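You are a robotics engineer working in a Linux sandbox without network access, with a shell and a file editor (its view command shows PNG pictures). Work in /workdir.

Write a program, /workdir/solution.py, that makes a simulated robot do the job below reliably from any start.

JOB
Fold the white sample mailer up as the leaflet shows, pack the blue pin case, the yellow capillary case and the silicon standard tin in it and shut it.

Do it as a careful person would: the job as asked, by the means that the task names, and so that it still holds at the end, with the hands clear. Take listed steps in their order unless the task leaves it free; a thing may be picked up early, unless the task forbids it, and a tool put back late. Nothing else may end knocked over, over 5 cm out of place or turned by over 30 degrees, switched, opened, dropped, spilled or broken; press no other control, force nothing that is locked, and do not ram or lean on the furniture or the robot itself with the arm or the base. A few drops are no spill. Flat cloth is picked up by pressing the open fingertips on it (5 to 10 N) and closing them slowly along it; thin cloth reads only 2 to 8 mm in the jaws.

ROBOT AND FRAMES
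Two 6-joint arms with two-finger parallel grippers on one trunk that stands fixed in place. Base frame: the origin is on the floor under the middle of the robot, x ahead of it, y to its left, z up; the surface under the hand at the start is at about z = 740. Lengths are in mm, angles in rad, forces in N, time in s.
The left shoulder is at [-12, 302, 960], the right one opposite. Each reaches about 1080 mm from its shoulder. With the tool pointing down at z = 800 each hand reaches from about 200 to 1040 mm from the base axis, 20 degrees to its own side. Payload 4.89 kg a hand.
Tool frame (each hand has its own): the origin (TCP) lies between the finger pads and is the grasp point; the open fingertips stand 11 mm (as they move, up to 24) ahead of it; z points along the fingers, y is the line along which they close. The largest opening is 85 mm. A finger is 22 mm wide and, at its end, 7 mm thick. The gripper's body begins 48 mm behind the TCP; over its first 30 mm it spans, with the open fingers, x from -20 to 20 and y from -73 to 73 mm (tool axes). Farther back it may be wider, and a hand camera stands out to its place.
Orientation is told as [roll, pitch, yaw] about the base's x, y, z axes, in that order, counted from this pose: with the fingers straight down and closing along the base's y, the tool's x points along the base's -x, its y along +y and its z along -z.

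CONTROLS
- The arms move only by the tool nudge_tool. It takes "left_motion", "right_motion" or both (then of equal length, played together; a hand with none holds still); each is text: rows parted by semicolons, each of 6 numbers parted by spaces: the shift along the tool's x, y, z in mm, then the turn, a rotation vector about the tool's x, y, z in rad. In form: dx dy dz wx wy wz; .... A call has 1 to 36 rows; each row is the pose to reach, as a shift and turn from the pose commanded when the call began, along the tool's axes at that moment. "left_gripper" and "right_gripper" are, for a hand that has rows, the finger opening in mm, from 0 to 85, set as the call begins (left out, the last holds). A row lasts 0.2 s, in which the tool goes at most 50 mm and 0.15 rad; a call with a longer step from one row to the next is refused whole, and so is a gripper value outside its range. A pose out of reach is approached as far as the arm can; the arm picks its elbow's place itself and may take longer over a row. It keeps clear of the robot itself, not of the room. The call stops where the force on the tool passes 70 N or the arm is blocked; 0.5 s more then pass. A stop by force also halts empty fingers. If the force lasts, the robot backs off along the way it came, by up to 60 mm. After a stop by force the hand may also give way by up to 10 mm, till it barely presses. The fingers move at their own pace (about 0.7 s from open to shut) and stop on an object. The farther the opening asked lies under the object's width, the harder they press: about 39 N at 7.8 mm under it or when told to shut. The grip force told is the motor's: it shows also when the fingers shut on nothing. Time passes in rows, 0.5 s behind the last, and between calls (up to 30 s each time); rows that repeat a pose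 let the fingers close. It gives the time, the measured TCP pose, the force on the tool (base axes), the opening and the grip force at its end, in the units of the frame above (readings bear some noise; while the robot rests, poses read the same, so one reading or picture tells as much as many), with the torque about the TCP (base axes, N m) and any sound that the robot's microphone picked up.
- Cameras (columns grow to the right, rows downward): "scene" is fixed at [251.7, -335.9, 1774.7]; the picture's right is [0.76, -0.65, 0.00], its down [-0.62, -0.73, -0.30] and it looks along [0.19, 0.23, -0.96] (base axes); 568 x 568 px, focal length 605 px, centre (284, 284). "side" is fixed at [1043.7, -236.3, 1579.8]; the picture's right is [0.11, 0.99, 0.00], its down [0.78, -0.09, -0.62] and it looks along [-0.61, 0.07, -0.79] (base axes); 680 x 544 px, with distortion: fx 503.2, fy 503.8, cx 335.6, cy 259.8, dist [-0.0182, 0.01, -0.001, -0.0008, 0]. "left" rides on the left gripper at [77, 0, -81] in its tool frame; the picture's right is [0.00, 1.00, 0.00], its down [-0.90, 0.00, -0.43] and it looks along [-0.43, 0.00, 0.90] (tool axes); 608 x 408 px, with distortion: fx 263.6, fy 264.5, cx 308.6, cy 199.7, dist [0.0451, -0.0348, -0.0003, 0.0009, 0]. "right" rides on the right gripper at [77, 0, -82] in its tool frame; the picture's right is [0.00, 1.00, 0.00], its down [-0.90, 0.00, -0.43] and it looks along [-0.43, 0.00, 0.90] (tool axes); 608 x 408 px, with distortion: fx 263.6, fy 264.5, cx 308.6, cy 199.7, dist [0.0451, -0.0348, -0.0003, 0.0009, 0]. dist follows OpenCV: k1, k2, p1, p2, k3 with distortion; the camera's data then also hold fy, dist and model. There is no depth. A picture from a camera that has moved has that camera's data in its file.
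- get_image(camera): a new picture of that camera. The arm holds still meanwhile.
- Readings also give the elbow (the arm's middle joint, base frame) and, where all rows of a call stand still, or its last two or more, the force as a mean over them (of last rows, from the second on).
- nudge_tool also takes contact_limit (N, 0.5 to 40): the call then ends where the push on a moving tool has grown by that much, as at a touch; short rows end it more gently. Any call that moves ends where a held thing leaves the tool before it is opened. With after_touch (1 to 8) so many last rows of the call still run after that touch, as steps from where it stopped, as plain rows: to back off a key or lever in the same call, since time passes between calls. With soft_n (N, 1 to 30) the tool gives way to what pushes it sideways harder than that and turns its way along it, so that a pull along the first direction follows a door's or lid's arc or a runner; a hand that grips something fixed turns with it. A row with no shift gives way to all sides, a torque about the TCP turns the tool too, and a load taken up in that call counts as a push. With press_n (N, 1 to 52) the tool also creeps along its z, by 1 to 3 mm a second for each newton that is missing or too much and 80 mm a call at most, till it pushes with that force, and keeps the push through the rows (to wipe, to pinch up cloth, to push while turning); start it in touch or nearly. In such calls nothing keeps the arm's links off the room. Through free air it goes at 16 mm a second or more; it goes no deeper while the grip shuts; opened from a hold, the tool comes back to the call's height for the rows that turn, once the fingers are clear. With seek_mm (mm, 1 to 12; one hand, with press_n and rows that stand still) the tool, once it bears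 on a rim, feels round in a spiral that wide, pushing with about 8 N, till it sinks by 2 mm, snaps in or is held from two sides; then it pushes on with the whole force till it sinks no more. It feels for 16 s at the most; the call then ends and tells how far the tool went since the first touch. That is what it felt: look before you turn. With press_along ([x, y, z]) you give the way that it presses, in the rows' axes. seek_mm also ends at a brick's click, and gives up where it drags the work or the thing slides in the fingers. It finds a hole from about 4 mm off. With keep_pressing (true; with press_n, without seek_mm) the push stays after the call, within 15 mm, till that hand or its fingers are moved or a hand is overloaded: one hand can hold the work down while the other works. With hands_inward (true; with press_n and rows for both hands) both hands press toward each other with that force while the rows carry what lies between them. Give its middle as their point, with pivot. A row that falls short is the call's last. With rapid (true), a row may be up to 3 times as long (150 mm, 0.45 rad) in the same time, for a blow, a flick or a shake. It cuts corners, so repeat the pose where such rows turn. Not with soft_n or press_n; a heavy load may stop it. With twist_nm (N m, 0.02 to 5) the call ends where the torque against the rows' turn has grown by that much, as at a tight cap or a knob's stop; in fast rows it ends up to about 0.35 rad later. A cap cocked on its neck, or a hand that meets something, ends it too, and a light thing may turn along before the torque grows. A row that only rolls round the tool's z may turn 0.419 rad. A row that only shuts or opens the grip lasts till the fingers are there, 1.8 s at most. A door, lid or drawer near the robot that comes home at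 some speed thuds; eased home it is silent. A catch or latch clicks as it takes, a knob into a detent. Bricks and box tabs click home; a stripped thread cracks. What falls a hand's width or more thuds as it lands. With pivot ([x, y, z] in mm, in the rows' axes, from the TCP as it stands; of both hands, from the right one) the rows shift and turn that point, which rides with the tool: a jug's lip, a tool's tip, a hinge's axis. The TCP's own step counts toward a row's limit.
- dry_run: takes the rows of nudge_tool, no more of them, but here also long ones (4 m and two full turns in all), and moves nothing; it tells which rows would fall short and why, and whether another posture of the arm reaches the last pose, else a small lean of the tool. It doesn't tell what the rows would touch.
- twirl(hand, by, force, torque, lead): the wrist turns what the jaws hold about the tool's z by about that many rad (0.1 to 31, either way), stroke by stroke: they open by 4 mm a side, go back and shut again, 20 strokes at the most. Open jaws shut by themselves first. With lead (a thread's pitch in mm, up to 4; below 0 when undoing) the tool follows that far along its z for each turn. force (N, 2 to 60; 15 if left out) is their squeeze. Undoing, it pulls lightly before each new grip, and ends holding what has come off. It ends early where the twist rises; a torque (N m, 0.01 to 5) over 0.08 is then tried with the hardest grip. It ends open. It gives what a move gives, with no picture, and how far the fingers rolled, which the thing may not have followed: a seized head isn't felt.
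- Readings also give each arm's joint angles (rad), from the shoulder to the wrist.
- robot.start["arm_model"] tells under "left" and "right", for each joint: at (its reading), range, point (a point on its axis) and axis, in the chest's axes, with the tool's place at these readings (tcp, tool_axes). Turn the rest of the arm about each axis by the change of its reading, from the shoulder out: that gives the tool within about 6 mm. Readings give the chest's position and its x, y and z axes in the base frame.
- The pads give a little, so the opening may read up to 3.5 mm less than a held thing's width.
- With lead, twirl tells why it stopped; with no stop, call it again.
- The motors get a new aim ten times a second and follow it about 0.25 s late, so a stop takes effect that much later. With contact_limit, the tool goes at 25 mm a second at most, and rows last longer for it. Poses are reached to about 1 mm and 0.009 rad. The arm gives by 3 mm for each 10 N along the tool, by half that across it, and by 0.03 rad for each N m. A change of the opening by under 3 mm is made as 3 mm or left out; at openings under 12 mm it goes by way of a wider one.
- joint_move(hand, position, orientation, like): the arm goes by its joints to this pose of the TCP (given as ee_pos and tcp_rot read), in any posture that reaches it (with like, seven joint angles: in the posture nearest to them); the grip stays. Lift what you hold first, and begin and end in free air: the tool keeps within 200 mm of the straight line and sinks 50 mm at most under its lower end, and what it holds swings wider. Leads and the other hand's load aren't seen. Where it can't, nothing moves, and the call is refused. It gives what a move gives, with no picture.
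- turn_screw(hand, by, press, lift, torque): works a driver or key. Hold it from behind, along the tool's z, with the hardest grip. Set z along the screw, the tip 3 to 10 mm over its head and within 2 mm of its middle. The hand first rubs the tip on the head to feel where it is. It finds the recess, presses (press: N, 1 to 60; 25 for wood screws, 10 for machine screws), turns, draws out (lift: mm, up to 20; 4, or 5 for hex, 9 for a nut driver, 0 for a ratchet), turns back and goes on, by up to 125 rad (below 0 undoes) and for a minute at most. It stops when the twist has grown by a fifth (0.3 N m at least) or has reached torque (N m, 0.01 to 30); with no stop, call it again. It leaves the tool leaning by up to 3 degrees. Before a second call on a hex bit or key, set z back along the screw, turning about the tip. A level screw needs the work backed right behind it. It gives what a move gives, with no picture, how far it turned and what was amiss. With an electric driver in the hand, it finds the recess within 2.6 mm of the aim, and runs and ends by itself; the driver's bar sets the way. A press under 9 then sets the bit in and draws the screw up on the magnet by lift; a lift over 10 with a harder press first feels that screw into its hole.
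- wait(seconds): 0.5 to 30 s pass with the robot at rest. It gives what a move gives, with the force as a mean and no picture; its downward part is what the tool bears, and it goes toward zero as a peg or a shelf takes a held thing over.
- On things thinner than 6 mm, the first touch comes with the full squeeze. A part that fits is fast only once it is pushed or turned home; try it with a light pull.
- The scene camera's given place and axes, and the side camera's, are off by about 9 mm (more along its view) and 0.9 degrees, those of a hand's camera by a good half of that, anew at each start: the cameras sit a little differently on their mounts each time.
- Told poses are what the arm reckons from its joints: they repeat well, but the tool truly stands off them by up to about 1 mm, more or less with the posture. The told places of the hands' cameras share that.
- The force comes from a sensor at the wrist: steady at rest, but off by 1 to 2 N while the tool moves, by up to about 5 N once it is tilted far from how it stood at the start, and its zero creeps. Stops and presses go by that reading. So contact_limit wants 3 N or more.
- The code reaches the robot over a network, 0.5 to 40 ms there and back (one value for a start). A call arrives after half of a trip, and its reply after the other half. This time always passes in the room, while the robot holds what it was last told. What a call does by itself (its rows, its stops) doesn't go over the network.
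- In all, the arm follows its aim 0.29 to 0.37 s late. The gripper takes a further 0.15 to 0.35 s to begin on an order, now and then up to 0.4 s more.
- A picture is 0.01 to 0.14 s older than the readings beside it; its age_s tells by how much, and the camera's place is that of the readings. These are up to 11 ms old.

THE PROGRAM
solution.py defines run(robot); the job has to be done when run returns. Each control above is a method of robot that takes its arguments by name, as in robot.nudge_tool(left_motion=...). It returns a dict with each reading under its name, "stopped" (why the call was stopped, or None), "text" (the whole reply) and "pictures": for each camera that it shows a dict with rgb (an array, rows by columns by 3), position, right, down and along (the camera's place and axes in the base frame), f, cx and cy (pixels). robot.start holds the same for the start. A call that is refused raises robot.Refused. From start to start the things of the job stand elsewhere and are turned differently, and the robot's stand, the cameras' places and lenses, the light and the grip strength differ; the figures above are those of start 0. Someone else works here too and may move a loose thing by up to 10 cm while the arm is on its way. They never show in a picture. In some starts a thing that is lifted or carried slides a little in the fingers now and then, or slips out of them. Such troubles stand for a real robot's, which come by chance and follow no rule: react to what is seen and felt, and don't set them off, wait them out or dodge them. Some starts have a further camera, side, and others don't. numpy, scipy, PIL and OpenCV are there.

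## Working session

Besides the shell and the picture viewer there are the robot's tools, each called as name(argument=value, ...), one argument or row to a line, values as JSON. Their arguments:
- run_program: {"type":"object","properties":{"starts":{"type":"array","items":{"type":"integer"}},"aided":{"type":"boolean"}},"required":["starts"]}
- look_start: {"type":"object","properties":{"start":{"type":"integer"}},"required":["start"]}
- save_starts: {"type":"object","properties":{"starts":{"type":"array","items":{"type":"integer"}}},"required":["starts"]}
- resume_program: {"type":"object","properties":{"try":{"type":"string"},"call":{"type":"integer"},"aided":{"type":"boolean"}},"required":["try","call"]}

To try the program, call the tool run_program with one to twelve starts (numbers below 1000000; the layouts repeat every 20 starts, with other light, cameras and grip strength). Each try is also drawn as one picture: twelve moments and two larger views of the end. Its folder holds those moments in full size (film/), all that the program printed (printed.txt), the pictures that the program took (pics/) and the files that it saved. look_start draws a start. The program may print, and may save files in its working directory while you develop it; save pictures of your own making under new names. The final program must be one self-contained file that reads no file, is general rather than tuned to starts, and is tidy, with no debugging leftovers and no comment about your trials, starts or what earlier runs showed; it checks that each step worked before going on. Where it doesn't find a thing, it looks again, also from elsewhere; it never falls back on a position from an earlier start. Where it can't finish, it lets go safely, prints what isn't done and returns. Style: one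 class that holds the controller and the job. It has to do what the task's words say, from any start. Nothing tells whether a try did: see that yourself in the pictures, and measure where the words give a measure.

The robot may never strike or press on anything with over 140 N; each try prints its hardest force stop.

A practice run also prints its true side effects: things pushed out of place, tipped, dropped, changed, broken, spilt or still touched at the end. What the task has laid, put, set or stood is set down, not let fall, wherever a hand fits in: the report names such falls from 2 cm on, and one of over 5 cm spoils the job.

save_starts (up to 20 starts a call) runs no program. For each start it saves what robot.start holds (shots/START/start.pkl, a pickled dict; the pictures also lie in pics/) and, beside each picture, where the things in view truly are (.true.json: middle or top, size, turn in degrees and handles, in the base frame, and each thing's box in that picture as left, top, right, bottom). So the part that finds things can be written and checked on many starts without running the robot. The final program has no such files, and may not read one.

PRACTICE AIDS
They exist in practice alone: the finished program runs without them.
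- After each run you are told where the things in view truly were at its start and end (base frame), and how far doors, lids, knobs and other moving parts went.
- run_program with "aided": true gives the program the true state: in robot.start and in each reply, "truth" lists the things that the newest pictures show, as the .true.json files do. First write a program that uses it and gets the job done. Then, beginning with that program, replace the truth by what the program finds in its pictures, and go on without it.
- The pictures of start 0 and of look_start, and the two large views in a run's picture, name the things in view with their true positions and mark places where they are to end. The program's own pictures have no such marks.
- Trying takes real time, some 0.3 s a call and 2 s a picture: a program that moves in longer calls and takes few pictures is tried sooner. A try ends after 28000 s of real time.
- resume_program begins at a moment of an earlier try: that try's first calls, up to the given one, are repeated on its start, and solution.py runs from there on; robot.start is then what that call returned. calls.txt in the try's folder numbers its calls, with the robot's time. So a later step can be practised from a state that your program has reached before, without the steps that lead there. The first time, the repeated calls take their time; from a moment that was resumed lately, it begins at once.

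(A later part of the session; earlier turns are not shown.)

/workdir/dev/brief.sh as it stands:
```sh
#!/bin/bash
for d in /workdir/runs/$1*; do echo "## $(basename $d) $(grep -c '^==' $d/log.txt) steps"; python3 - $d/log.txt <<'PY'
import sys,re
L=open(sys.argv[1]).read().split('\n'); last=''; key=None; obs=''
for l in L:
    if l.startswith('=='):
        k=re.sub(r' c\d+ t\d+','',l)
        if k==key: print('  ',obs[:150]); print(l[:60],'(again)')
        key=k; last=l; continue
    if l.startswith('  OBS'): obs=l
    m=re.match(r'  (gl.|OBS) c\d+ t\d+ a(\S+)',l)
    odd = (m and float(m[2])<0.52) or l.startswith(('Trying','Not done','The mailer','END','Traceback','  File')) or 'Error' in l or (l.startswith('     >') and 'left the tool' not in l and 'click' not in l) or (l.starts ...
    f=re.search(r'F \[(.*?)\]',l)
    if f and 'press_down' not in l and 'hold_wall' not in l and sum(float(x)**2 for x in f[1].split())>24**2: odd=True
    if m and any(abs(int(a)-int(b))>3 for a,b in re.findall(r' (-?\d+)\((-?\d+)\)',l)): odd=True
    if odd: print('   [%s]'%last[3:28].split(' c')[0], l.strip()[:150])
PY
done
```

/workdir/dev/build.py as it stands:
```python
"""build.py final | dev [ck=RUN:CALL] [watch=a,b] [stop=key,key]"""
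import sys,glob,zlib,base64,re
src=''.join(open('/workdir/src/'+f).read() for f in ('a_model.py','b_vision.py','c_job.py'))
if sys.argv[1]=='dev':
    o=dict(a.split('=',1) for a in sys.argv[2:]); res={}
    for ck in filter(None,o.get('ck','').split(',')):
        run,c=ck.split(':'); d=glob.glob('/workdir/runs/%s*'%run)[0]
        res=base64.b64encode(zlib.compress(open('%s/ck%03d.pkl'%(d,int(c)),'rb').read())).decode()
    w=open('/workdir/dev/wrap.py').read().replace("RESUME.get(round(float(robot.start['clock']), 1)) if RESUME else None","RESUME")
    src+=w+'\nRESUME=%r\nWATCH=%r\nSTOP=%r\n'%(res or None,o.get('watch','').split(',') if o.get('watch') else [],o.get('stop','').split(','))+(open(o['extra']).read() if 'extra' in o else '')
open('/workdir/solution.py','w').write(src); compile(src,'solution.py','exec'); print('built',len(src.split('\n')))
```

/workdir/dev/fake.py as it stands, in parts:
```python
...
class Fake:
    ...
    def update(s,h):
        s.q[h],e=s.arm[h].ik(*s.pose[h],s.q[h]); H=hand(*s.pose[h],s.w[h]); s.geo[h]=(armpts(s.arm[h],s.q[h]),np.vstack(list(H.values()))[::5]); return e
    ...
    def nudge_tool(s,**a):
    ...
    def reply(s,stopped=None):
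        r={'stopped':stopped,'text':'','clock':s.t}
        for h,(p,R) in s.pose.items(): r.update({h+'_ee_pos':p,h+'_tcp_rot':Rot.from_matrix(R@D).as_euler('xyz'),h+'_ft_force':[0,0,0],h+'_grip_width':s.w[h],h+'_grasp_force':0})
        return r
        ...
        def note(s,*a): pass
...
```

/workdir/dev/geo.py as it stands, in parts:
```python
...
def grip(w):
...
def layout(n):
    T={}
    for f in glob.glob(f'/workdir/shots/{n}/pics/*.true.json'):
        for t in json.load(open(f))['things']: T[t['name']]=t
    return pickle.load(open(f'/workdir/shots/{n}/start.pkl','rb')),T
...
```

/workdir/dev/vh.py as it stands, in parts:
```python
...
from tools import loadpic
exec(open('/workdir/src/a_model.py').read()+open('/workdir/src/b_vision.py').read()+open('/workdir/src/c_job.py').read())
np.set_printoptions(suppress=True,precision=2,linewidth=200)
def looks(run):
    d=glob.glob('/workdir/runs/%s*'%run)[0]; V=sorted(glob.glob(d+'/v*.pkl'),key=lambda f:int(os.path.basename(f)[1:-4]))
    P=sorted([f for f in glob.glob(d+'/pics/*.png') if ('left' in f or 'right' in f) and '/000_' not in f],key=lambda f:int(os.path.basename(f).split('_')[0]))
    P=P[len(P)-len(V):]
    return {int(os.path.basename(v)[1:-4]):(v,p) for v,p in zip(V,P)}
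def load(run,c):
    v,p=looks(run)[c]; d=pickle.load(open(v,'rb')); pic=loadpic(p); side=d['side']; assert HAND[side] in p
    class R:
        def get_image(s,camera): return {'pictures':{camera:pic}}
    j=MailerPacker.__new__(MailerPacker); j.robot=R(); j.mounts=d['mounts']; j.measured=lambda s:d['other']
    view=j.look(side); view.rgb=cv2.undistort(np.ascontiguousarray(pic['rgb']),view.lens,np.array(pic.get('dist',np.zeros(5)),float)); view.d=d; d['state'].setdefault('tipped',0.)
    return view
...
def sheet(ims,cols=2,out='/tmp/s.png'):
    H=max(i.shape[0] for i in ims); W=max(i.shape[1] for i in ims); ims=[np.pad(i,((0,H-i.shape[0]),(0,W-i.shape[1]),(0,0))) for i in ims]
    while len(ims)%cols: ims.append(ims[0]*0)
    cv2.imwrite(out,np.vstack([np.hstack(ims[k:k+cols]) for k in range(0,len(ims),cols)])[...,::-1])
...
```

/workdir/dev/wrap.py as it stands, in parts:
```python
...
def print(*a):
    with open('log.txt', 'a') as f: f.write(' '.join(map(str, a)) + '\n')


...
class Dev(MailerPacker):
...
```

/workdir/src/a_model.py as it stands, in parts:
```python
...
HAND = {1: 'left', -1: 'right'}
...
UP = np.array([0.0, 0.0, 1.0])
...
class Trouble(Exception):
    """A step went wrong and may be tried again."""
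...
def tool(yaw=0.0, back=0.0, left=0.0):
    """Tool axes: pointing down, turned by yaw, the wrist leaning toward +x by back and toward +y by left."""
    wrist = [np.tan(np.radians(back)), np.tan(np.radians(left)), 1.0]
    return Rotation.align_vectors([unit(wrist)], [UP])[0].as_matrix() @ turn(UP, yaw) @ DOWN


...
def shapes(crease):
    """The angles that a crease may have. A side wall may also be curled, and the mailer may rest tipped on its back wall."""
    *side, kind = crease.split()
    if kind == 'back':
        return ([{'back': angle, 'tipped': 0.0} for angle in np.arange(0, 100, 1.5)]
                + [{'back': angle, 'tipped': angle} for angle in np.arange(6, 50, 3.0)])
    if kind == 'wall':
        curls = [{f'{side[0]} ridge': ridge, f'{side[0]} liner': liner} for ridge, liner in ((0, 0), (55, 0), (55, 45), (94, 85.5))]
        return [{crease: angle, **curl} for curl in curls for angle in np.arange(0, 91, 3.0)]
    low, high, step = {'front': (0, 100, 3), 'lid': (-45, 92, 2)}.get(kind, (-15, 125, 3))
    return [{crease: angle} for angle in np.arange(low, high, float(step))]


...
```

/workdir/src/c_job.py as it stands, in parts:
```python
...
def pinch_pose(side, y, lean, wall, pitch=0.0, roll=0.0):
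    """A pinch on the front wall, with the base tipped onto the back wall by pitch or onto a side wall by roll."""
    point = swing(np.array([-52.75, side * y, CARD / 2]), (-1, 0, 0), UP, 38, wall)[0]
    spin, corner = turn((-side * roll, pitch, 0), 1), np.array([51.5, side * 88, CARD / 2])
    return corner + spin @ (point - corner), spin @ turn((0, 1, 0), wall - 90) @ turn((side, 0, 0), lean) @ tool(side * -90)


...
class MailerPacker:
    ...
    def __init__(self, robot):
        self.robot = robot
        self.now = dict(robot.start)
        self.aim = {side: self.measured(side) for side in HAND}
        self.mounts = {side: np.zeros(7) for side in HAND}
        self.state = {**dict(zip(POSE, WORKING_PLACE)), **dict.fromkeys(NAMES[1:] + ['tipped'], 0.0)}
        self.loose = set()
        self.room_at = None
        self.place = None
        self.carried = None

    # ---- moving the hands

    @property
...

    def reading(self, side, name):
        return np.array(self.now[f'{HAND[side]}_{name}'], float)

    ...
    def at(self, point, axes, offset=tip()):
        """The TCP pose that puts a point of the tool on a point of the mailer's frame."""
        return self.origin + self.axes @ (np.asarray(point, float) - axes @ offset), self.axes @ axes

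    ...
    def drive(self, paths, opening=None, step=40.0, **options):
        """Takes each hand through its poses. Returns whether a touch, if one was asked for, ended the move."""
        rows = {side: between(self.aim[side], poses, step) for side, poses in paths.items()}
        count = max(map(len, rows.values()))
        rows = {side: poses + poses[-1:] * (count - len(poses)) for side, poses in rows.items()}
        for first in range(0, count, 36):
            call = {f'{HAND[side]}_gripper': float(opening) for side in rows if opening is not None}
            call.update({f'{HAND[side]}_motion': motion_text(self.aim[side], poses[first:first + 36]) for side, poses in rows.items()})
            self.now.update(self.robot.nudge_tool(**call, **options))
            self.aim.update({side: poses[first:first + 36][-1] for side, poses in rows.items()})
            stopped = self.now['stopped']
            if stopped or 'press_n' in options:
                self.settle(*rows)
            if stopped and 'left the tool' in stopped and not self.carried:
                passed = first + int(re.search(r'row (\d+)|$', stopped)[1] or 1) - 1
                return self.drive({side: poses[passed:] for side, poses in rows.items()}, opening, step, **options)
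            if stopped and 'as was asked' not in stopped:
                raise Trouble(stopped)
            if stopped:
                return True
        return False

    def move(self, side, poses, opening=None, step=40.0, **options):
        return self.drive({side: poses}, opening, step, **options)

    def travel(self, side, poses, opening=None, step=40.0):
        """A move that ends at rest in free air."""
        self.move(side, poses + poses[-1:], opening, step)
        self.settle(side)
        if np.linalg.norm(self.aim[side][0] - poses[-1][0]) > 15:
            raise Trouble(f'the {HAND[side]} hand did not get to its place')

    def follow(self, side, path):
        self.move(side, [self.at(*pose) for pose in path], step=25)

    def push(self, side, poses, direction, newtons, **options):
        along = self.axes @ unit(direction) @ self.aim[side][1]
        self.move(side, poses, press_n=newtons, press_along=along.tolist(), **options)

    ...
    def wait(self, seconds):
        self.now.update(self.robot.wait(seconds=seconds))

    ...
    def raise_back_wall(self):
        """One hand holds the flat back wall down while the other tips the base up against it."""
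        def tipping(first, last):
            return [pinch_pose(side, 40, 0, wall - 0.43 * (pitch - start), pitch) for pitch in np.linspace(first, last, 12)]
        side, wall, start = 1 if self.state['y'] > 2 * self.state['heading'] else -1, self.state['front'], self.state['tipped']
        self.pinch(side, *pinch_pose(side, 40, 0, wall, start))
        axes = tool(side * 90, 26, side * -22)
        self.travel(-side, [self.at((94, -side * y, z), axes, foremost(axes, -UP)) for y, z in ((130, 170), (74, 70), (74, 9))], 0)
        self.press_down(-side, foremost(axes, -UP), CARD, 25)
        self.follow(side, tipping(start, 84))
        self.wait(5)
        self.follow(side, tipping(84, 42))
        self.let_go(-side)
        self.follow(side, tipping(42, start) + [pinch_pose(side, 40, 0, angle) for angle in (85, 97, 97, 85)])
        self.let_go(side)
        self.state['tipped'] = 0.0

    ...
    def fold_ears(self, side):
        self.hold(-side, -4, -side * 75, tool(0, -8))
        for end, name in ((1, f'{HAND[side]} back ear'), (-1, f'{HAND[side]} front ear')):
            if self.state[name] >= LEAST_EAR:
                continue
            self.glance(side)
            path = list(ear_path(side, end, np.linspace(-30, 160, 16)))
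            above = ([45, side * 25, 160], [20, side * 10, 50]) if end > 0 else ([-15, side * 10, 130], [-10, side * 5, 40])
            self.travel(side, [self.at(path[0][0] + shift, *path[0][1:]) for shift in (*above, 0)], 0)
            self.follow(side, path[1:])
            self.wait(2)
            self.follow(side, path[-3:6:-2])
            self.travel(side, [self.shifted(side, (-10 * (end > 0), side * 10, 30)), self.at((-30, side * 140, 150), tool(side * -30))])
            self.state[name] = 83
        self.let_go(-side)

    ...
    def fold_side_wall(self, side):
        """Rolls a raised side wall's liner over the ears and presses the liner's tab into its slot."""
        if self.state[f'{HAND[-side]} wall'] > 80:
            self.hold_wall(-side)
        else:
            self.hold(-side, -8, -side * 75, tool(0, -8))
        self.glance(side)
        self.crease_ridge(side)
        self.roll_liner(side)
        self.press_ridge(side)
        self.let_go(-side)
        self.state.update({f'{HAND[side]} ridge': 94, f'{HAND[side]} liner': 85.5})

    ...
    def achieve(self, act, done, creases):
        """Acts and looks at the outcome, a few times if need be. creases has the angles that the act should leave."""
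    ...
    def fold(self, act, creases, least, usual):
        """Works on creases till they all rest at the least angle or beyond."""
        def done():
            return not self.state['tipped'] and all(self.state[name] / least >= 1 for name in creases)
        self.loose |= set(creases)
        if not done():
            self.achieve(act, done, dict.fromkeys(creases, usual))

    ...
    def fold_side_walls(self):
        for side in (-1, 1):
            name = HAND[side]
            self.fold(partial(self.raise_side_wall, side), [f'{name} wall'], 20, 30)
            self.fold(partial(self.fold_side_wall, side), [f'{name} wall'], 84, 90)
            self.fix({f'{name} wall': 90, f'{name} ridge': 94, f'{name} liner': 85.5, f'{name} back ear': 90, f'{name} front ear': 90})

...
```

run_program(
  starts=[13,16],
  aided=true,
)

```text
start 13: the program ran to its end; ended at 517 s after 236 calls; force stops 0; side effects: none; picture: runs/046_start13/film.png
truly, at the start (base frame, mm): white sample mailer middle [406.0, 83.0, 741.0], turned -140.0 degrees; blue pin case middle [484.0, -327.0, 756.0], turned 114.0 degrees; white sample mailer inside top [409.0, 80.0, 743.0], turned -140.0 degrees; yellow capillary case middle [557.0, -295.0, 756.0], turned 114.0 degrees; silicon standard tin middle [498.0, 331.0, 756.0], turned -151.0 degrees; dispatch board middle [525.0, -309.0, 744.0], turned 114.0 degrees; blue lab t-shirt middle [777.0, 339.0, 788.0], its own corners (two of the hem, then the upper outer ends) [[769.0, 433.0, 748.0], [796.0, 328.0, 746.0], [648.0, 418.0, 756.0], [837.0, 408.0, 745.0]], the middle of its top edge [745.0, 228.0, 748.0], 12% lying open; white sample mailer left inner wall middle [557.0, 209.0, 741.0], turned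 to -0.0 degrees (shut 90.0, open 0.0); laundry basket middle [755.0, 330.0, 785.0], turned -180.0 degrees; mailer leaflet middle [773.0, -28.0, 873.0], turned -95.0 degrees; lint-free cloth middle [617.0, -598.0, 851.0], its own corners [[712.0, -662.0, 851.0], [681.0, -508.0, 852.0], [526.0, -536.0, 853.0], [557.0, -690.0, 851.0]], 100% lying open; white sample mailer left wall top middle [529.0, 185.0, 741.0], turned to -0.0 degrees (shut 90.0, open 0.0); sponge middle [810.0, -600.0, 866.0]; standards board middle [494.0, 340.0, 744.0], turned -151.0 degrees; white sample mailer left outer wall middle [500.0, 161.0, 741.0], turned to -0.0 degrees (shut 90.0, open 0.0); white sample mailer tuck flap middle [566.0, -109.0, 741.0], turned to -0.0 degrees (shut 90.0, open 0.0)
truly, at the end (base frame, mm): white sample mailer middle [437.0, -3.0, 741.0], turned -89.0 degrees; blue pin case middle [484.0, -327.0, 756.0], turned 114.0 degrees; white sample mailer inside top [441.0, -3.0, 743.0], turned -89.0 degrees; yellow capillary case middle [557.0, -295.0, 756.0], turned 114.0 degrees; silicon standard tin middle [498.0, 331.0, 756.0], turned -151.0 degrees; white sample mailer left lid wing middle [488.0, 100.0, 859.0], turned to -0.2 degrees (shut 90.0, open 0.0); white sample mailer right lid wing middle [492.0, -104.0, 859.0], turned to 1.3 degrees (shut 90.0, open 0.0); white sample mailer tuck flap middle [491.0, -2.0, 940.0], turned to 0.0 degrees (shut 90.0, open 0.0); white sample mailer left wall top middle [435.0, 82.0, 809.0], turned to 94.4 degrees (shut 90.0, open 0.0); white sample mailer right wall top middle [439.0, -88.0, 809.0], turned to 93.9 degrees (shut 90.0, open 0.0); white sample mailer lid middle [490.0, -2.0, 859.0], turned to 0.0 degrees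 (shut 90.0, open 0.0); white sample mailer left outer wall middle [435.0, 86.0, 776.0], turned to 89.6 degrees (shut 90.0, open 0.0); white sample mailer left front ear middle [407.0, 81.0, 774.0], turned to 89.5 degrees (shut 90.0, open 0.0); white sample mailer left inner wall middle [435.0, 78.0, 776.0], turned to 85.0 degrees (shut 90.0, open 0.0); white sample mailer right outer wall middle [439.0, -91.0, 776.0], turned to 89.6 degrees (shut 90.0, open 0.0); white sample mailer right front ear middle [411.0, -89.0, 774.0], turned to 89.5 degrees (shut 90.0, open 0.0)
truly, parts that move: white sample mailer left inner wall turns from 90 (shut) to 0 (open) degrees: -0 at the start, -0 to 98 on the way, 85 at the end; white sample mailer left wall top turns from 90 (shut) to 0 (open) degrees: -0 at the start, -0.5 to 100.4 on the way, 94.4 at the end; white sample mailer left outer wall turns from 90 (shut) to 0 (open) degrees: -0 at the start, -0 to 90.4 on the way, 89.6 at the end; white sample mailer tuck flap turns from 90 (shut) to 0 (open) degrees: -0 at the start, -0 to -0 on the way, 0 at the end; white sample mailer left front ear turns from 90 (shut) to 0 (open) degrees: -0 at the start, -19.2 to 159 on the way, 89.5 at the end; white sample mailer front wall turns from 90 (shut) to 0 (open) degrees: 0 at the start, 0 to 143.5 on the way, 90.1 at the end; white sample mailer right lid wing turns from 90 (shut) to 0 (open) degrees: 0 at the start, 0 to 1.4 on the way, 1.3 at the end; white sample mailer right back ear turns from 90 (shut) to 0 (open) degrees: 0 at the start, -17.5 to 153.2 on the way, 89.4 at the end

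start 16: the program ran to its end; ended at 533 s after 252 calls; force stops 0; side effects: none; picture: runs/046_start16/film.png
truly, at the start (base frame, mm): white sample mailer middle [403.0, 65.0, 741.0], turned -72.0 degrees; blue pin case middle [416.0, -244.0, 756.0], turned 11.0 degrees; white sample mailer inside top [407.0, 67.0, 743.0], turned -72.0 degrees; yellow capillary case middle [431.0, -322.0, 756.0], turned 11.0 degrees; silicon standard tin middle [504.0, 306.0, 756.0], turned -80.0 degrees; white sample mailer lid middle [565.0, 117.0, 741.0], turned to -0.0 degrees (shut 90.0, open 0.0); lint-free cloth middle [617.0, -548.0, 851.0], its own corners [[712.0, -612.0, 851.0], [681.0, -458.0, 852.0], [526.0, -486.0, 853.0], [557.0, -640.0, 851.0]], 100% lying open; white sample mailer left lid wing middle [533.0, 214.0, 741.0], turned to 0.0 degrees (shut 90.0, open 0.0); sponge middle [810.0, -550.0, 866.0]; white sample mailer back wall middle [485.0, 91.0, 741.0], turned to -0.0 degrees (shut 90.0, open 0.0); white sample mailer left back ear middle [450.0, 194.0, 741.0], turned to 0.0 degrees (shut 90.0, open 0.0); white sample mailer tuck flap middle [641.0, 141.0, 741.0], turned to -0.0 degrees (shut 90.0, open 0.0); white sample mailer right lid wing middle [595.0, 20.0, 741.0], turned to 0.0 degrees (shut 90.0, open 0.0); standards board middle [494.0, 304.0, 744.0], turned -80.0 degrees; white sample mailer right back ear middle [516.0, -12.0, 741.0], turned to 0.0 degrees (shut 90.0, open 0.0); white sample mailer left outer wall middle [366.0, 182.0, 741.0], turned to -0.0 degrees (shut 90.0, open 0.0)
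truly, at the end (base frame, mm): white sample mailer middle [403.0, 61.0, 741.0], turned -85.0 degrees; blue pin case middle [416.0, -244.0, 756.0], turned 11.0 degrees; white sample mailer inside top [407.0, 61.0, 743.0], turned -85.0 degrees; yellow capillary case middle [431.0, -322.0, 756.0], turned 11.0 degrees; silicon standard tin middle [504.0, 306.0, 756.0], turned -80.0 degrees; white sample mailer left lid wing middle [447.0, 167.0, 859.0], turned to 1.4 degrees (shut 90.0, open 0.0); white sample mailer right lid wing middle [464.0, -36.0, 859.0], turned to 1.3 degrees (shut 90.0, open 0.0); white sample mailer tuck flap middle [457.0, 65.0, 940.0], turned to 0.0 degrees (shut 90.0, open 0.0); white sample mailer left wall top middle [396.0, 146.0, 809.0], turned to 94.3 degrees (shut 90.0, open 0.0); white sample mailer right wall top middle [410.0, -24.0, 810.0], turned to 80.9 degrees (shut 90.0, open 0.0); white sample mailer lid middle [456.0, 65.0, 859.0], turned to 0.1 degrees (shut 90.0, open 0.0); white sample mailer left outer wall middle [396.0, 149.0, 776.0], turned to 89.6 degrees (shut 90.0, open 0.0); white sample mailer left front ear middle [367.0, 143.0, 774.0], turned to 89.4 degrees (shut 90.0, open 0.0); white sample mailer left inner wall middle [396.0, 142.0, 776.0], turned to 85.1 degrees (shut 90.0, open 0.0); white sample mailer left back ear middle [425.0, 148.0, 774.0], turned to 89.4 degrees (shut 90.0, open 0.0); white sample mailer right front ear middle [381.0, -26.0, 774.0], turned to 89.5 degrees (shut 90.0, open 0.0)
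truly, parts that move: white sample mailer lid turns from 90 (shut) to 0 (open) degrees: -0 at the start, -0 to 1.2 on the way, 0.1 at the end; white sample mailer left lid wing turns from 90 (shut) to 0 (open) degrees: 0 at the start, 0 to 1.5 on the way, 1.4 at the end; white sample mailer back wall turns from 90 (shut) to 0 (open) degrees: -0 at the start, -0 to 144.2 on the way, 89.1 at the end; white sample mailer left back ear turns from 90 (shut) to 0 (open) degrees: 0 at the start, -17.7 to 151.1 on the way, 89.4 at the end; white sample mailer tuck flap turns from 90 (shut) to 0 (open) degrees: -0 at the start, -0 to -0 on the way, 0 at the end; white sample mailer right lid wing turns from 90 (shut) to 0 (open) degrees: 0 at the start, 0 to 1.4 on the way, 1.3 at the end; white sample mailer right back ear turns from 90 (shut) to 0 (open) degrees: 0 at the start, -17.7 to 150.6 on the way, 89.5 at the end; white sample mailer left outer wall turns from 90 (shut) to 0 (open) degrees: -0 at the start, -0.1 to 91.8 on the way, 89.6 at the end
```

```bash
cd /workdir; dev/brief.sh 046 | head -40; for r in 046_start13 046_start16; do echo "## $r"; grep -E "^==|OBS|place|click|raise_.*Bac|raise_side.*Wal|ridge" runs/$r/log.txt | cut -c1-170 | awk '/== raise_back/{c=1} c' | sed 's/ t[0-9]* / /' | head -48; done
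```

```text
## 046_start13 12 steps
   [fold_side_wall 1] END c236 t517
## 046_start16 13 steps
   [fold_ears -1] fold_ears r c118 F [ -3. -47.  14.] tip [-27. -70.  21.] w0
     OBS c127 t262 a0.67 405 56 5 Fro=84 Bac=73 rbEar=86 rfEar=54 
== fold_ears -1 c127 t262 (again)
   [fold_side_wall 1] END c252 t533
## 046_start13
== raise_back_wall c60 t113
     raise_back_wall l c69 F [-5.  7.  0.] tip [ 64.  40. 135.] w3 Fro=49 Bac=83 lfEar=-7 rfEar=-7 x=433 y=53 heading=-51
     raise_back_wall l c72 F [-1.  4. -0.] tip [-16.  40. 108.] w3 Fro=67 Bac=41 lfEar=-7 rfEar=-7 x=412 y=79 heading=-51
     raise_back_wall l c75 F [-1. -2.  6.] tip [-58.  40.  39.] w3 Fro=85 Bac=38 lfEar=-7 rfEar=-7 x=402 y=88 heading=-50
  OBS c80 a0.71 400(402) 90(88) -50 Fro=84 Bac=39 
== fold_back_wall c80 t156
  OBS c95 a0.68 401 89 -50 Fro=84 Bac=84 
  place [440. -10.   0.]
== slide c95 t198
  OBS c105 a0.75 436(438) -10 -0 Fro=84 Bac=78 rbEar=-6 rfEar=-6 
== fold_ears -1 c105 t221
  OBS c125 a0.71 440 -8 1 Fro=68 Bac=74 rbEar=85 rfEar=77 
== fold_ears 1 c125 t267
  OBS c145 a0.75 443 -10 0 Fro=70 Bac=75 lbEar=87 lfEar=77 rbEar=85 rfEar=76 
== set_long_walls c145 t312
  OBS c156 a0.75 443 -10 0 Fro=84 Bac=84 lbEar=87 lfEar=78 rbEar=86 rfEar=76 
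== raise_side_wall -1 c156 t336
     raise_side_wall r c163 F [-1.  1.  3.] tip [ -54. -106.   49.] w3 Fro=89 Bac=82 lbEar=87 lfEar=78 rbEar=85 rfEar=87 rWal=62 x=441 y=-56 heading=1
     raise_side_wall r c166 F [-1.  1.  6.] tip [-58. -54.  40.] w3 Fro=84 Bac=81 lbEar=87 lfEar=78 rbEar=85 rfEar=87 rWal=32 x=441 y=-10 heading=0
  OBS c171 a0.74 440 -9 -0 Fro=84 Bac=81 lbEar=87 lfEar=78 rbEar=85 rfEar=87 rWal=31 
== fold_side_wall -1 c171 t370
     crease_ridge r c179 F [-0.  3. 12.] tip [  1. -70.  64.] w0 
     > c186 heard: click
     press_ridge r c190 F [-2.  0. 15.] tip [ -0. -83.  70.] w0 
  OBS c195 a0.75 437 -9 0 Fro=90 Bac=89 lbEar=87 lfEar=80 rbEar=87 rfEar=91 rWal=89 
== raise_side_wall 1 c195 t426
     raise_side_wall l c202 F [ 0. -3.  2.] tip [-54. 106.  49.] w3 Fro=90 Bac=88 lbEar=86 lfEar=87 lWal=61 rfEar=90 rLin=89 x=435 y=39 heading=1
     raise_side_wall l c205 F [1. 4. 1.] tip [-54.  55.  40.] w3 Fro=90 Bac=89 lbEar=86 lfEar=87 lWal=31 rfEar=90 rRid=90 rLin=89 x=437 y=-9 heading=2
  OBS c210 a0.73 436 -8 1 Fro=90 Bac=89 lbEar=86 lfEar=86 lWal=31 
== fold_side_wall 1 c210 t461
     crease_ridge l c219 F [-1.  1. 16.] tip [ 1. 70. 65.] w0 
     > c226 heard: click
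     press_ridge l c230 F [-5.  0. 15.] tip [-1. 83. 70.] w0 
  OBS c236 a0.73 437 -2 1 Fro=90 Bac=89 lbEar=91 lfEar=87 lWal=89 
## 046_start16
== raise_back_wall c60 t112
     raise_back_wall l c69 F [-5. -2. -1.] tip [ 64.  40. 134.] w3 Fro=48 Bac=83 x=441 y=78 heading=17
     raise_back_wall l c72 F [-1.  1. -0.] tip [-17.  40. 108.] w3 Fro=67 Bac=40 x=409 y=67 heading=17
     raise_back_wall l c75 F [-1.  2.  9.] tip [-57.  39.  41.] w3 Fro=85 Bac=38 x=398 y=63 heading=18
  OBS c80 a0.76 396 63 18 Fro=84 Bac=38 
== fold_back_wall c80 t153
  OBS c95 a0.66 396 63 18 Fro=84 Bac=84 
  place [410.  40.   6.]
== slide c95 t190
  OBS c105 a0.67 405(407) 39 6 Fro=84 Bac=81 rbEar=-7 rfEar=1 
== fold_ears -1 c105 t211
  OBS c127 a0.67 405 56 5 Fro=84 Bac=73 rbEar=86 rfEar=54 
== fold_ears -1 c127 t262
  OBS c141 a0.67 405 57 5 Fro=71 Bac=74 rbEar=83 rfEar=77 
== fold_ears 1 c141 t286
  OBS c161 a0.68 406(408) 56 4 Fro=68 Bac=76 lbEar=85 lfEar=76 rbEar=83 rfEar=74 
== set_long_walls c161 t330
  OBS c172 a0.67 407 56 4 Fro=84 Bac=85 lbEar=85 lfEar=76 rbEar=84 rfEar=74 
== raise_side_wall -1 c172 t353
     raise_side_wall r c179 F [-2. -2.  3.] tip [ -55. -106.   48.] w3 Fro=89 Bac=81 lbEar=84 lfEar=75 rbEar=83 rfEar=87 rWal=62 x=408 y=9 heading=5
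     raise_side_wall r c182 F [ 2. -1.  4.] tip [-59. -55.  39.] w3 Fro=84 Bac=80 lbEar=84 lfEar=75 rbEar=83 rfEar=87 rWal=32 x=404 y=55 heading=4
  OBS c187 a0.64 403 56 4 Fro=83 Bac=81 lbEar=85 lfEar=76 rbEar=82 rfEar=87 rWal=32 
== fold_side_wall -1 c187 t389
     crease_ridge r c195 F [-2. -1. 21.] tip [  1. -70.  68.] w0 
     press_ridge r c206 F [-3. -2. 19.] tip [  1. -84.  71.] w0 
  OBS c211 a0.64 404 55 4 Fro=83 Bac=82 lbEar=85 lfEar=74 rbEar=104 rfEar=94(89) rWal=89 rRid=94(78) rLin=86(101) 
== raise_side_wall 1 c211 t443
     raise_side_wall l c218 F [ 0. -2.  1.] tip [-54. 106.  49.] w3 Fro=89 Bac=82 lbEar=84 lfEar=87 lWal=62 rfEar=90 rRid=78 rLin=101 x=400 y=101 heading=4
     raise_side_wall l c221 F [-0.  3.  0.] tip [-59.  54.  39.] w3 Fro=82 Bac=82 lbEar=84 lfEar=87 lWal=31 rfEar=89 rWal=90 rRid=78 rLin=101 x=403 y=55 heading=5
  OBS c226 a0.61 402 54 5 Fro=81 Bac=82 lbEar=84 lfEar=86 lWal=31 rRid=94(78) rLin=86(101) 
== fold_side_wall 1 c226 t478
     crease_ridge l c235 F [-3.  5. 22.] tip [ 1. 71. 68.] w0 
     > c240 heard: click
     > c242 heard: click
     press_ridge l c246 F [-6.  2. 18.] tip [-0. 84. 69.] w0 
  OBS c252 a0.66 402 61 5 Fro=89 Bac=89 lbEar=90 lfEar=91 lWal=89 rRid=94(81) 
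```

```bash
cd /workdir; cat > /tmp/x.py <<'EOF'
def press_ridge(self, side):
    self.travel(side, [self.at((0, side * 84, z), tool()) for z in (95, 92, 89, 86, 82)], 0)
    for z in (64, 60, 56, 52):
        self.move(side, [self.at((0, side * 84, z), tool())]*3, step=3)
    self.travel(side, [self.at((0, side * 84, z), tool()) for z in (75, 140)])
Dev.press_ridge = press_ridge
EOF
python3 dev/build.py dev ck=046_start16:187 watch=roll_liner,press_ridge,crease_ridge "stop=raise_side_wall 1" extra=/tmp/x.py
```

```text
built 1319
```

resume_program(
  try="046_start16",
  call=187,
  aided=true,
)

```text
start 16: the program ran to its end; ended at 441 s after 45 calls; force stops 0; side effects: none; picture: runs/047_start16/film.png
truly, at the start (base frame, mm): white sample mailer middle [403.0, 65.0, 741.0], turned -72.0 degrees; blue pin case middle [416.0, -244.0, 756.0], turned 11.0 degrees; white sample mailer inside top [407.0, 67.0, 743.0], turned -72.0 degrees; yellow capillary case middle [431.0, -322.0, 756.0], turned 11.0 degrees; silicon standard tin middle [504.0, 306.0, 756.0], turned -80.0 degrees; white sample mailer lid middle [565.0, 117.0, 741.0], turned to -0.0 degrees (shut 90.0, open 0.0); lint-free cloth middle [617.0, -548.0, 851.0], its own corners [[712.0, -612.0, 851.0], [681.0, -458.0, 852.0], [526.0, -486.0, 853.0], [557.0, -640.0, 851.0]], 100% lying open; white sample mailer left lid wing middle [533.0, 214.0, 741.0], turned to 0.0 degrees (shut 90.0, open 0.0); sponge middle [810.0, -550.0, 866.0]; white sample mailer back wall middle [485.0, 91.0, 741.0], turned to -0.0 degrees (shut 90.0, open 0.0); white sample mailer left back ear middle [450.0, 194.0, 741.0], turned to 0.0 degrees (shut 90.0, open 0.0); white sample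 mailer tuck flap middle [641.0, 141.0, 741.0], turned to -0.0 degrees (shut 90.0, open 0.0); white sample mailer right lid wing middle [595.0, 20.0, 741.0], turned to 0.0 degrees (shut 90.0, open 0.0); standards board middle [494.0, 304.0, 744.0], turned -80.0 degrees; white sample mailer right back ear middle [516.0, -12.0, 741.0], turned to 0.0 degrees (shut 90.0, open 0.0); white sample mailer left outer wall middle [366.0, 182.0, 741.0], turned to -0.0 degrees (shut 90.0, open 0.0)
truly, at the end (base frame, mm): white sample mailer middle [405.0, 55.0, 741.0], turned -86.0 degrees; blue pin case middle [416.0, -244.0, 756.0], turned 11.0 degrees; white sample mailer inside top [409.0, 55.0, 743.0], turned -86.0 degrees; yellow capillary case middle [431.0, -322.0, 756.0], turned 11.0 degrees; silicon standard tin middle [504.0, 306.0, 756.0], turned -80.0 degrees; white sample mailer left lid wing middle [453.0, 161.0, 859.0], turned to 1.4 degrees (shut 90.0, open 0.0); white sample mailer right lid wing middle [467.0, -43.0, 859.0], turned to 1.3 degrees (shut 90.0, open 0.0); white sample mailer tuck flap middle [463.0, 59.0, 940.0], turned to 0.0 degrees (shut 90.0, open 0.0); white sample mailer right wall top middle [412.0, -30.0, 810.0], turned to 87.8 degrees (shut 90.0, open 0.0); white sample mailer lid middle [461.0, 59.0, 859.0], turned to 0.1 degrees (shut 90.0, open 0.0); white sample mailer left front ear middle [368.0, 145.0, 775.0], turned to 70.2 degrees (shut 90.0, open 0.0); white sample mailer right front ear middle [382.0, -32.0, 775.0], turned to 89.4 degrees (shut 90.0, open 0.0); white sample mailer right outer wall middle [412.0, -33.0, 776.0], turned to 89.6 degrees (shut 90.0, open 0.0); white sample mailer left inner wall middle [391.0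, 251.0, 742.0], turned to 0.4 degrees (shut 90.0, open 0.0); white sample mailer right inner wall middle [411.0, -26.0, 777.0], turned to 91.6 degrees (shut 90.0, open 0.0); white sample mailer left back ear middle [429.0, 144.0, 775.0], turned to 84.4 degrees (shut 90.0, open 0.0)
truly, parts that move: white sample mailer lid turns from 90 (shut) to 0 (open) degrees: -0 at the start, -0 to 1.2 on the way, 0.1 at the end; white sample mailer left lid wing turns from 90 (shut) to 0 (open) degrees: 0 at the start, 0 to 1.5 on the way, 1.4 at the end; white sample mailer back wall turns from 90 (shut) to 0 (open) degrees: -0 at the start, -0 to 144.2 on the way, 88 at the end; white sample mailer left back ear turns from 90 (shut) to 0 (open) degrees: 0 at the start, -17.7 to 151.1 on the way, 84.4 at the end; white sample mailer tuck flap turns from 90 (shut) to 0 (open) degrees: -0 at the start, -0 to -0 on the way, 0 at the end; white sample mailer right lid wing turns from 90 (shut) to 0 (open) degrees: 0 at the start, 0 to 1.4 on the way, 1.3 at the end; white sample mailer right back ear turns from 90 (shut) to 0 (open) degrees: 0 at the start, -17.7 to 150.6 on the way, 89.4 at the end; white sample mailer left outer wall turns from 90 (shut) to 0 (open) degrees: -0 at the start, -0.1 to 0.1 on the way, -0 at the end
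```

```bash
cd /workdir; cat runs/047*/log.txt | sed -E 's/l[bf]Ear=[0-9]+ //g; s/heading=/h/' | cut -c1-170
```

```text
== fold_side_wall -1 c187 t389
  gll c189 t391 a0.64 404 56 4 
     press_down l c191 F [-9.  4. 40.] tip [-7. 74.  3.] w86 
  glr c192 t395 a0.73 403 55 4 
     crease_ridge r c194 F [-1. -1.  0.] tip [  -1. -238.   31.] w0 Fro=84 Bac=80 x=404 y=56 h4
     crease_ridge r c196 F [-2. -2.  0.] tip [  0. -98.  87.] w0 Fro=84 rbEar=88 rfEar=88 rWal=84 rRid=14 rLin=6 x=405 y=56 h4
     crease_ridge r c198 F [-1.  1. 19.] tip [  1. -70.  67.] w0 Fro=83 rbEar=98 rfEar=101 rWal=91 rRid=79 rLin=45 x=405 y=56 h4
     crease_ridge r c200 F [-2. -1.  0.] tip [   1. -131.   79.] w0 Fro=83 rbEar=84 rfEar=87 rWal=48 rRid=39 rLin=26 x=405 y=56 h4
     crease_ridge r c202 F [-1. -1. -0.] tip [   0. -140.  119.] w0 Fro=83 Bac=80 rWal=47 rRid=39 rLin=25 x=405 y=56 h4
     roll_liner r c204 F [-1. -1.  0.] tip [   0. -184.   68.] w45 Fro=83 Bac=80 rbEar=84 rWal=47 rRid=39 rLin=25 x=405 y=56 h4
     roll_liner r c206 F [-1. -1.  2.] tip [  1. -84.  57.] w45 Fro=83 rbEar=91 rfEar=89 rWal=89 rRid=74 rLin=42 x=405 y=56 h4
     roll_liner r c208 F [-1. -0.  3.] tip [  1. -80.  46.] w37 Fro=83 rbEar=89 rfEar=89 rWal=88 rRid=79 rLin=59 x=405 y=56 h4
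     roll_liner r c210 F [-1. -0.  2.] tip [  0. -74.  16.] w34 Fro=83 Bac=80 rbEar=89 rfEar=89 rWal=89 rRid=78 rLin=79 x=405 y=56 h4
     roll_liner r c212 F [-2. 13. 13.] tip [   1. -100.   18.] w36 Fro=83 Bac=80 rbEar=89 rfEar=89 rWal=90 rRid=74 rLin=106 x=406 y=54 h4
     roll_liner r c214 F [ 0. -1.  0.] tip [  1. -89.  13.] w34 Fro=83 Bac=81 rbEar=90 rfEar=89 rWal=90 rRid=74 rLin=105 x=406 y=54 h4
     roll_liner r c216 F [ 0. -0.  0.] tip [  1. -87.  95.] w34 Fro=83 rbEar=90 rfEar=89 rWal=90 rRid=74 rLin=105 x=406 y=54 h4
     press_ridge r c218 F [-0. -0.  0.] tip [ -1. -83.  82.] w0 Fro=83 rbEar=90 rfEar=89 rWal=90 rRid=74 rLin=105 x=406 y=54 h4
     press_ridge r c220 F [-3. -2. 20.] tip [  0. -83.  72.] w0 Fro=83 rbEar=90 rfEar=90 rWal=90 rRid=79 rLin=100 x=406 y=54 h4
     > c221 heard: click
     press_ridge r c222 F [-5. -1. 27.] tip [  0. -83.  71.] w0 Fro=88 rbEar=90 rfEar=90 rWal=90 rRid=82 rLin=98 x=406 y=54 h4
     press_ridge r c224 F [-7. -2. 37.] tip [  0. -83.  71.] w0 Fro=88 rbEar=90 rfEar=90 rWal=90 rRid=86 rLin=94 x=406 y=54 h4
     press_ridge r c226 F [-9. -3. 47.] tip [  0. -83.  70.] w0 Fro=88 rbEar=91 rfEar=90 rWal=90 rRid=88 rLin=91 x=406 y=54 h4
     press_ridge r c228 F [0. 0. 0.] tip [  1. -84. 140.] w0 Fro=88 Bac=88 rRid=88 x=406 y=54 h4
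  OBS c232 t441 a0.66 405 55 4 Fro=88 Bac=88 rbEar=91 rfEar=106(89) rWal=90 
END c232 t441
```

```bash
cd /workdir; python3 - <<'EOF'
def rep(a,b,n=1):
    global s
    assert s.count(a)>=1,a
    s=s.replace(a,b)
p='/workdir/src/c_job.py'; s=open(p).read()
rep("        self.carried = None\n\n    # ---- moving","        self.carried = None\n        self.clicked = False\n\n    # ---- moving")
rep('''    def reading(self, side, name):''','''    def note(self, reply):
        self.now.update(reply)
        self.clicked |= 'click' in reply['text']

    def reading(self, side, name):''')
rep("self.now.update(self.robot.nudge_tool(**call, **options))","self.note(self.robot.nudge_tool(**call, **options))")
rep("self.now.update(self.robot.wait(seconds=seconds))","self.note(self.robot.wait(seconds=seconds))")
rep('''    def follow(self, side, path):
        self.move(side, [self.at(*pose) for pose in path], step=25)
''','''    def follow(self, side, path, **options):
        if self.move(side, [self.at(*pose) for pose in path], step=25, **options):
            raise Trouble('the flap has caught on something')
''')
rep("self.follow(side, path[1:])\n","self.follow(side, path[1:], contact_limit=20)\n")
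rep('''        self.travel(side, [self.at((0, side * 84, z), tool()) for z in (95, 92, 89, 86, 82)], 0)
        self.move(side, [self.at((0, side * 84, 64), tool())], step=3)
''','''        self.travel(side, [self.at((0, side * 84, z), tool()) for z in (95, 92, 89, 86, 82, 76)], 0)
        self.push(side, [self.aim[side]] * 12, -UP, 42)
''')
rep('''            self.fold(partial(self.fold_side_wall, side), [f'{name} wall'], 84, 90)
''','''            self.clicked = False
            self.achieve(partial(self.fold_side_wall, side), lambda: self.clicked and self.state[f'{name} wall'] > 84, {f'{name} wall': 90})
''')
rep("tipping(42, start) + [pinch_pose(side, 40, 0, angle) for angle in (85, 97, 97, 85)])","tipping(42, 0))")
rep("ridge': 94, f'{name} liner': 85.5","ridge': 92, f'{name} liner': 88")
rep("ridge': 94, f'{HAND[side]} liner': 85.5","ridge': 92, f'{HAND[side]} liner': 88")
open(p,'w').write(s)
p='/workdir/src/a_model.py'; s=open(p).read()
rep("(94, 85.5))","(92, 88))")
open(p,'w').write(s)
EOF
sed -i "s/return {'stopped'/return {'stopped'/; s/r={'stopped':stopped,'text':''/r={'stopped':stopped,'text':'click'/" dev/fake.py
awk '/== pack blue/{c++} c>=1 && c<=2' runs/044_start2/log.txt | cut -c1-190 | head -30; ls runs/044_start2/film; python3 - <<'EOF'
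exec(open('/workdir/dev/vh.py').read())
L=looks('044_start2'); ks=[k for k in L if 406<=k<=420]; print(ks)
ims=[cv2.resize(cv2.imread(L[k][1]),None,fx=.75,fy=.75)[...,::-1] for k in ks[1:4]]
ims.append(cv2.resize(cv2.imread('/workdir/shots/2/pics/000_scene.png'),(306,306))[...,::-1]); sheet(ims,2)
EOF
```

```text
== pack blue pin case c406 t879
  item blue p c408 t879 [ 587.7 -494.8  763.6   43.8] a0.90 ([587.0, -496.0, 756.0], -137.0, 0)
  item blue p c410 t884 [ 586.  -495.4  761.5   43.2] a0.91 ([587.0, -496.0, 756.0], -137.0, 0)
  item blue p c412 t886 [ 585.8 -495.   762.1   43.1] a0.92 ([587.0, -496.0, 756.0], -137.0, 0)
     pick_up r c413 F [ 2.  2. -2.] tip [ 155. -507.   43.] w70 
     pick_up r c414 F [ 9.  6. -6.] tip [ 155. -507.   50.] w70 
Trying again: the blue pin case is not between the fingers.
     withdraw r c417 F [ 0. -0. -0.] tip [ 152. -510.  183.] w70 
  OBS c420 t901 a0.67 416(418) 3 1 Fro=89 Bac=90 Lid=-23
  item blue p c422 t906 None None ([587.0, -496.0, 756.0], -137.0, 0)
  item blue p c425 t911 None None ([587.0, -496.0, 756.0], -137.0, 0)
== pack blue pin case c426 t913
  item blue p c428 t913 [ 587.3 -495.2  763.5   44. ] a0.89 ([587.0, -496.0, 756.0], -137.0, 0)
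  item blue p c430 t918 [ 586.  -495.5  761.6   43.1] a0.93 ([587.0, -496.0, 756.0], -137.0, 0)
  item blue p c432 t920 [ 585.9 -495.2  762.4   43.1] a0.92 ([587.0, -496.0, 756.0], -137.0, 0)
     pick_up r c433 F [ 4.  3. -2.] tip [ 155. -507.   45.] w70 
     pick_up r c434 F [ 9. 10. -7.] tip [ 155. -506.   51.] w70 
Trying again: the blue pin case is not between the fingers.
     withdraw r c437 F [-0. -1. -1.] tip [ 151. -511.  184.] w70 
  OBS c440 t935 a0.66 417 3 1 Fro=90 Bac=90 Lid=-24
  item blue p c442 t941 None None ([587.0, -496.0, 756.0], -137.0, 0)
  item blue p c445 t945 None None ([587.0, -496.0, 756.0], -137.0, 0)
00_0s.png
01_37s.png
02_82s.png
03_121s.png
04_174s.png
05_253s.png
06_362s.png
07_508s.png
08_702s.png
09_823s.png
10_967s.png
11_1109s.png
[407, 408, 410, 412, 419, 420]
```

View /tmp/s.png

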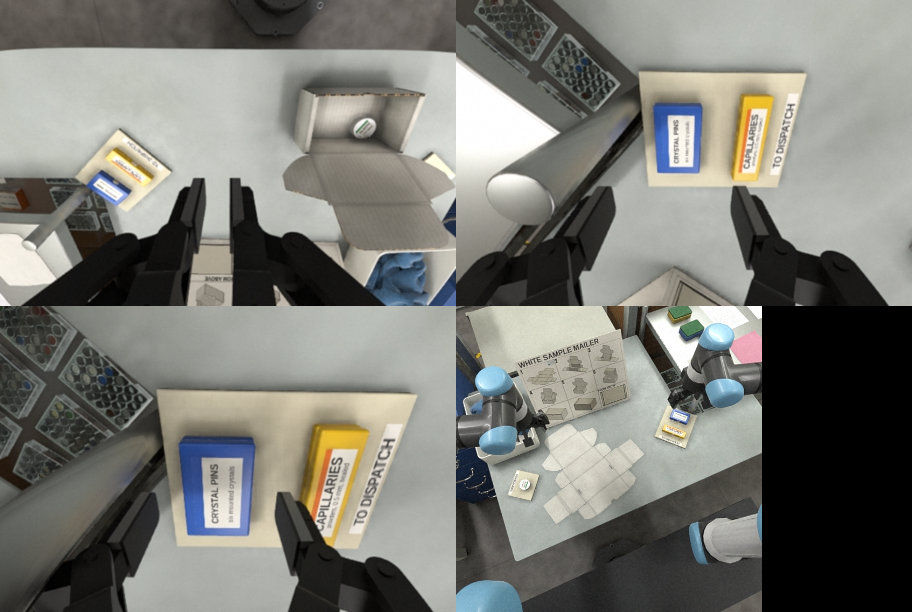

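```bash
cd /workdir; python3 - <<'EOF'
exec(open('/workdir/dev/vh.py').read())
from geo import layout, grip
def ray(v,uv):
    p=cv2.undistortPoints(np.array([[uv]],float),v.lens,np.array([0.0451,-0.0348,0,0,0]),P=v.lens)[0,0]; r=np.linalg.solve(v.camera.matrix,[*p,1]); return v.camera.place,r/np.linalg.norm(r)
a,b=load('044_start2',408),load('044_start2',410)
R=[ray(a,(30/.75,243/.75)),ray(b,((520-456)/.75,198/.75))]
A=sum(np.eye(3)-np.outer(r,r) for p,r in R); B=sum((np.eye(3)-np.outer(r,r))@p for p,r in R); X=np.linalg.solve(A,B); print('post top',X)
for uv in (((488-456)/.75,180/.75),((553-456)/.75,215/.75)):
    p,r=ray(b,uv); print(p+r*(X[2]-p[2])/r[2])
for w in (85,70,60,50,36): 
    P=grip(w)['link']; k=P[:,1].argmax(); print(w,P[k], np.ptp(P[P[:,1]>P[k,1]-5,2]))
for n in range(20):
    T=layout(n)[1]; c=T.get('lint-free cloth'); s=T.get('sponge')
    print(n,c and c['centre'],s and s['centre'],*[(T[k]['centre'][:2],T[k]['yaw']) for k in ('blue pin case','yellow capillary case') if k in T],T['silicon standard tin']['centre'][:2])
EOF
grep -h "cloth" runs/044_start2/*.txt | head -2 | cut -c1-100; python3 - <<'EOF'
import pickle,glob
for f in sorted(glob.glob('/workdir/runs/044_start2/v4*.pkl')):
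    t=pickle.load(open(f,'rb'))['things']
    if 'lint-free cloth' in t: print(t['lint-free cloth']['centre']); break
EOF
```

```text
post top [ 602.58 -560.67  893.87]
[ 605.7  -574.22  893.87]
[ 604.43 -546.56  893.87]
85 [-13.    74.   -39.63] 49.523784977305084
70 [-13.    68.32 -82.57] 57.934845852280276
60 [-13.    68.11 -79.59] 37.3960992067
50 [-13.    67.61 -76.63] 22.31385996008568
36 [-13.    66.46 -72.6 ] 15.40209934990628
0 [667.0, -698.0, 851.0] None ([404.0, -446.0], 47.0) ([462.0, -501.0], 47.0) [561.0, 222.0]
1 None None ([477.0, -455.0], -136.0) ([422.0, -397.0], -136.0) [518.0, 279.0]
2 None None ([587.0, -496.0], -137.0) ([532.0, -437.0], -137.0) [564.0, 226.0]
3 [616.0, -648.0, 851.0] [920.0, -650.0, 866.0] ([504.0, -357.0], 71.0) ([580.0, -383.0], 71.0) [472.0, 236.0]
4 [616.0, -598.0, 851.0] None ([342.0, -365.0], 118.0) ([412.0, -327.0], 118.0) [465.0, 296.0]
5 None None ([529.0, -408.0], -79.0) ([451.0, -424.0], -79.0) [550.0, 295.0]
6 [616.0, -548.0, 851.0] None ([578.0, -279.0], -102.0) ([500.0, -263.0], -102.0) [495.0, 381.0]
7 None None ([550.0, -373.0], -31.0) ([509.0, -442.0], -31.0) [500.0, 213.0]
8 [617.0, -598.0, 851.0] None ([431.0, -333.0], -65.0) ([359.0, -368.0], -65.0) [499.0, 330.0]
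9 None None ([473.0, -436.0], 150.0) ([513.0, -367.0], 150.0) [529.0, 352.0]
10 None None ([552.0, -273.0], -80.0) ([473.0, -287.0], -80.0) [475.0, 379.0]
11 [616.0, -548.0, 851.0] [810.0, -550.0, 866.0] ([336.0, -324.0], 82.0) ([415.0, -335.0], 82.0) [487.0, 356.0]
12 [716.0, -548.0, 851.0] None ([616.0, -293.0], -92.0) ([536.0, -290.0], -92.0) [590.0, 328.0]
13 [617.0, -598.0, 851.0] [810.0, -600.0, 866.0] ([484.0, -327.0], 114.0) ([557.0, -295.0], 114.0) [498.0, 331.0]
14 None None ([658.0, -265.0], -70.0) ([583.0, -292.0], -70.0) [572.0, 364.0]
15 [616.0, -548.0, 851.0] None ([597.0, -270.0], -81.0) ([518.0, -283.0], -81.0) [418.0, 382.0]
16 [617.0, -548.0, 851.0] [810.0, -550.0, 866.0] ([416.0, -244.0], 11.0) ([431.0, -322.0], 11.0) [504.0, 306.0]
17 [666.0, -548.0, 851.0] None ([441.0, -288.0], -19.0) ([416.0, -364.0], -19.0) [561.0, 352.0]
18 None None ([422.0, -461.0], 35.0) ([468.0, -526.0], 35.0) [528.0, 245.0]
19 [616.0, -498.0, 851.0] None ([350.0, -300.0], 143.0) ([399.0, -236.0], 143.0) [508.0, 352.0]
[717.0, -698.0, 851.0]
```

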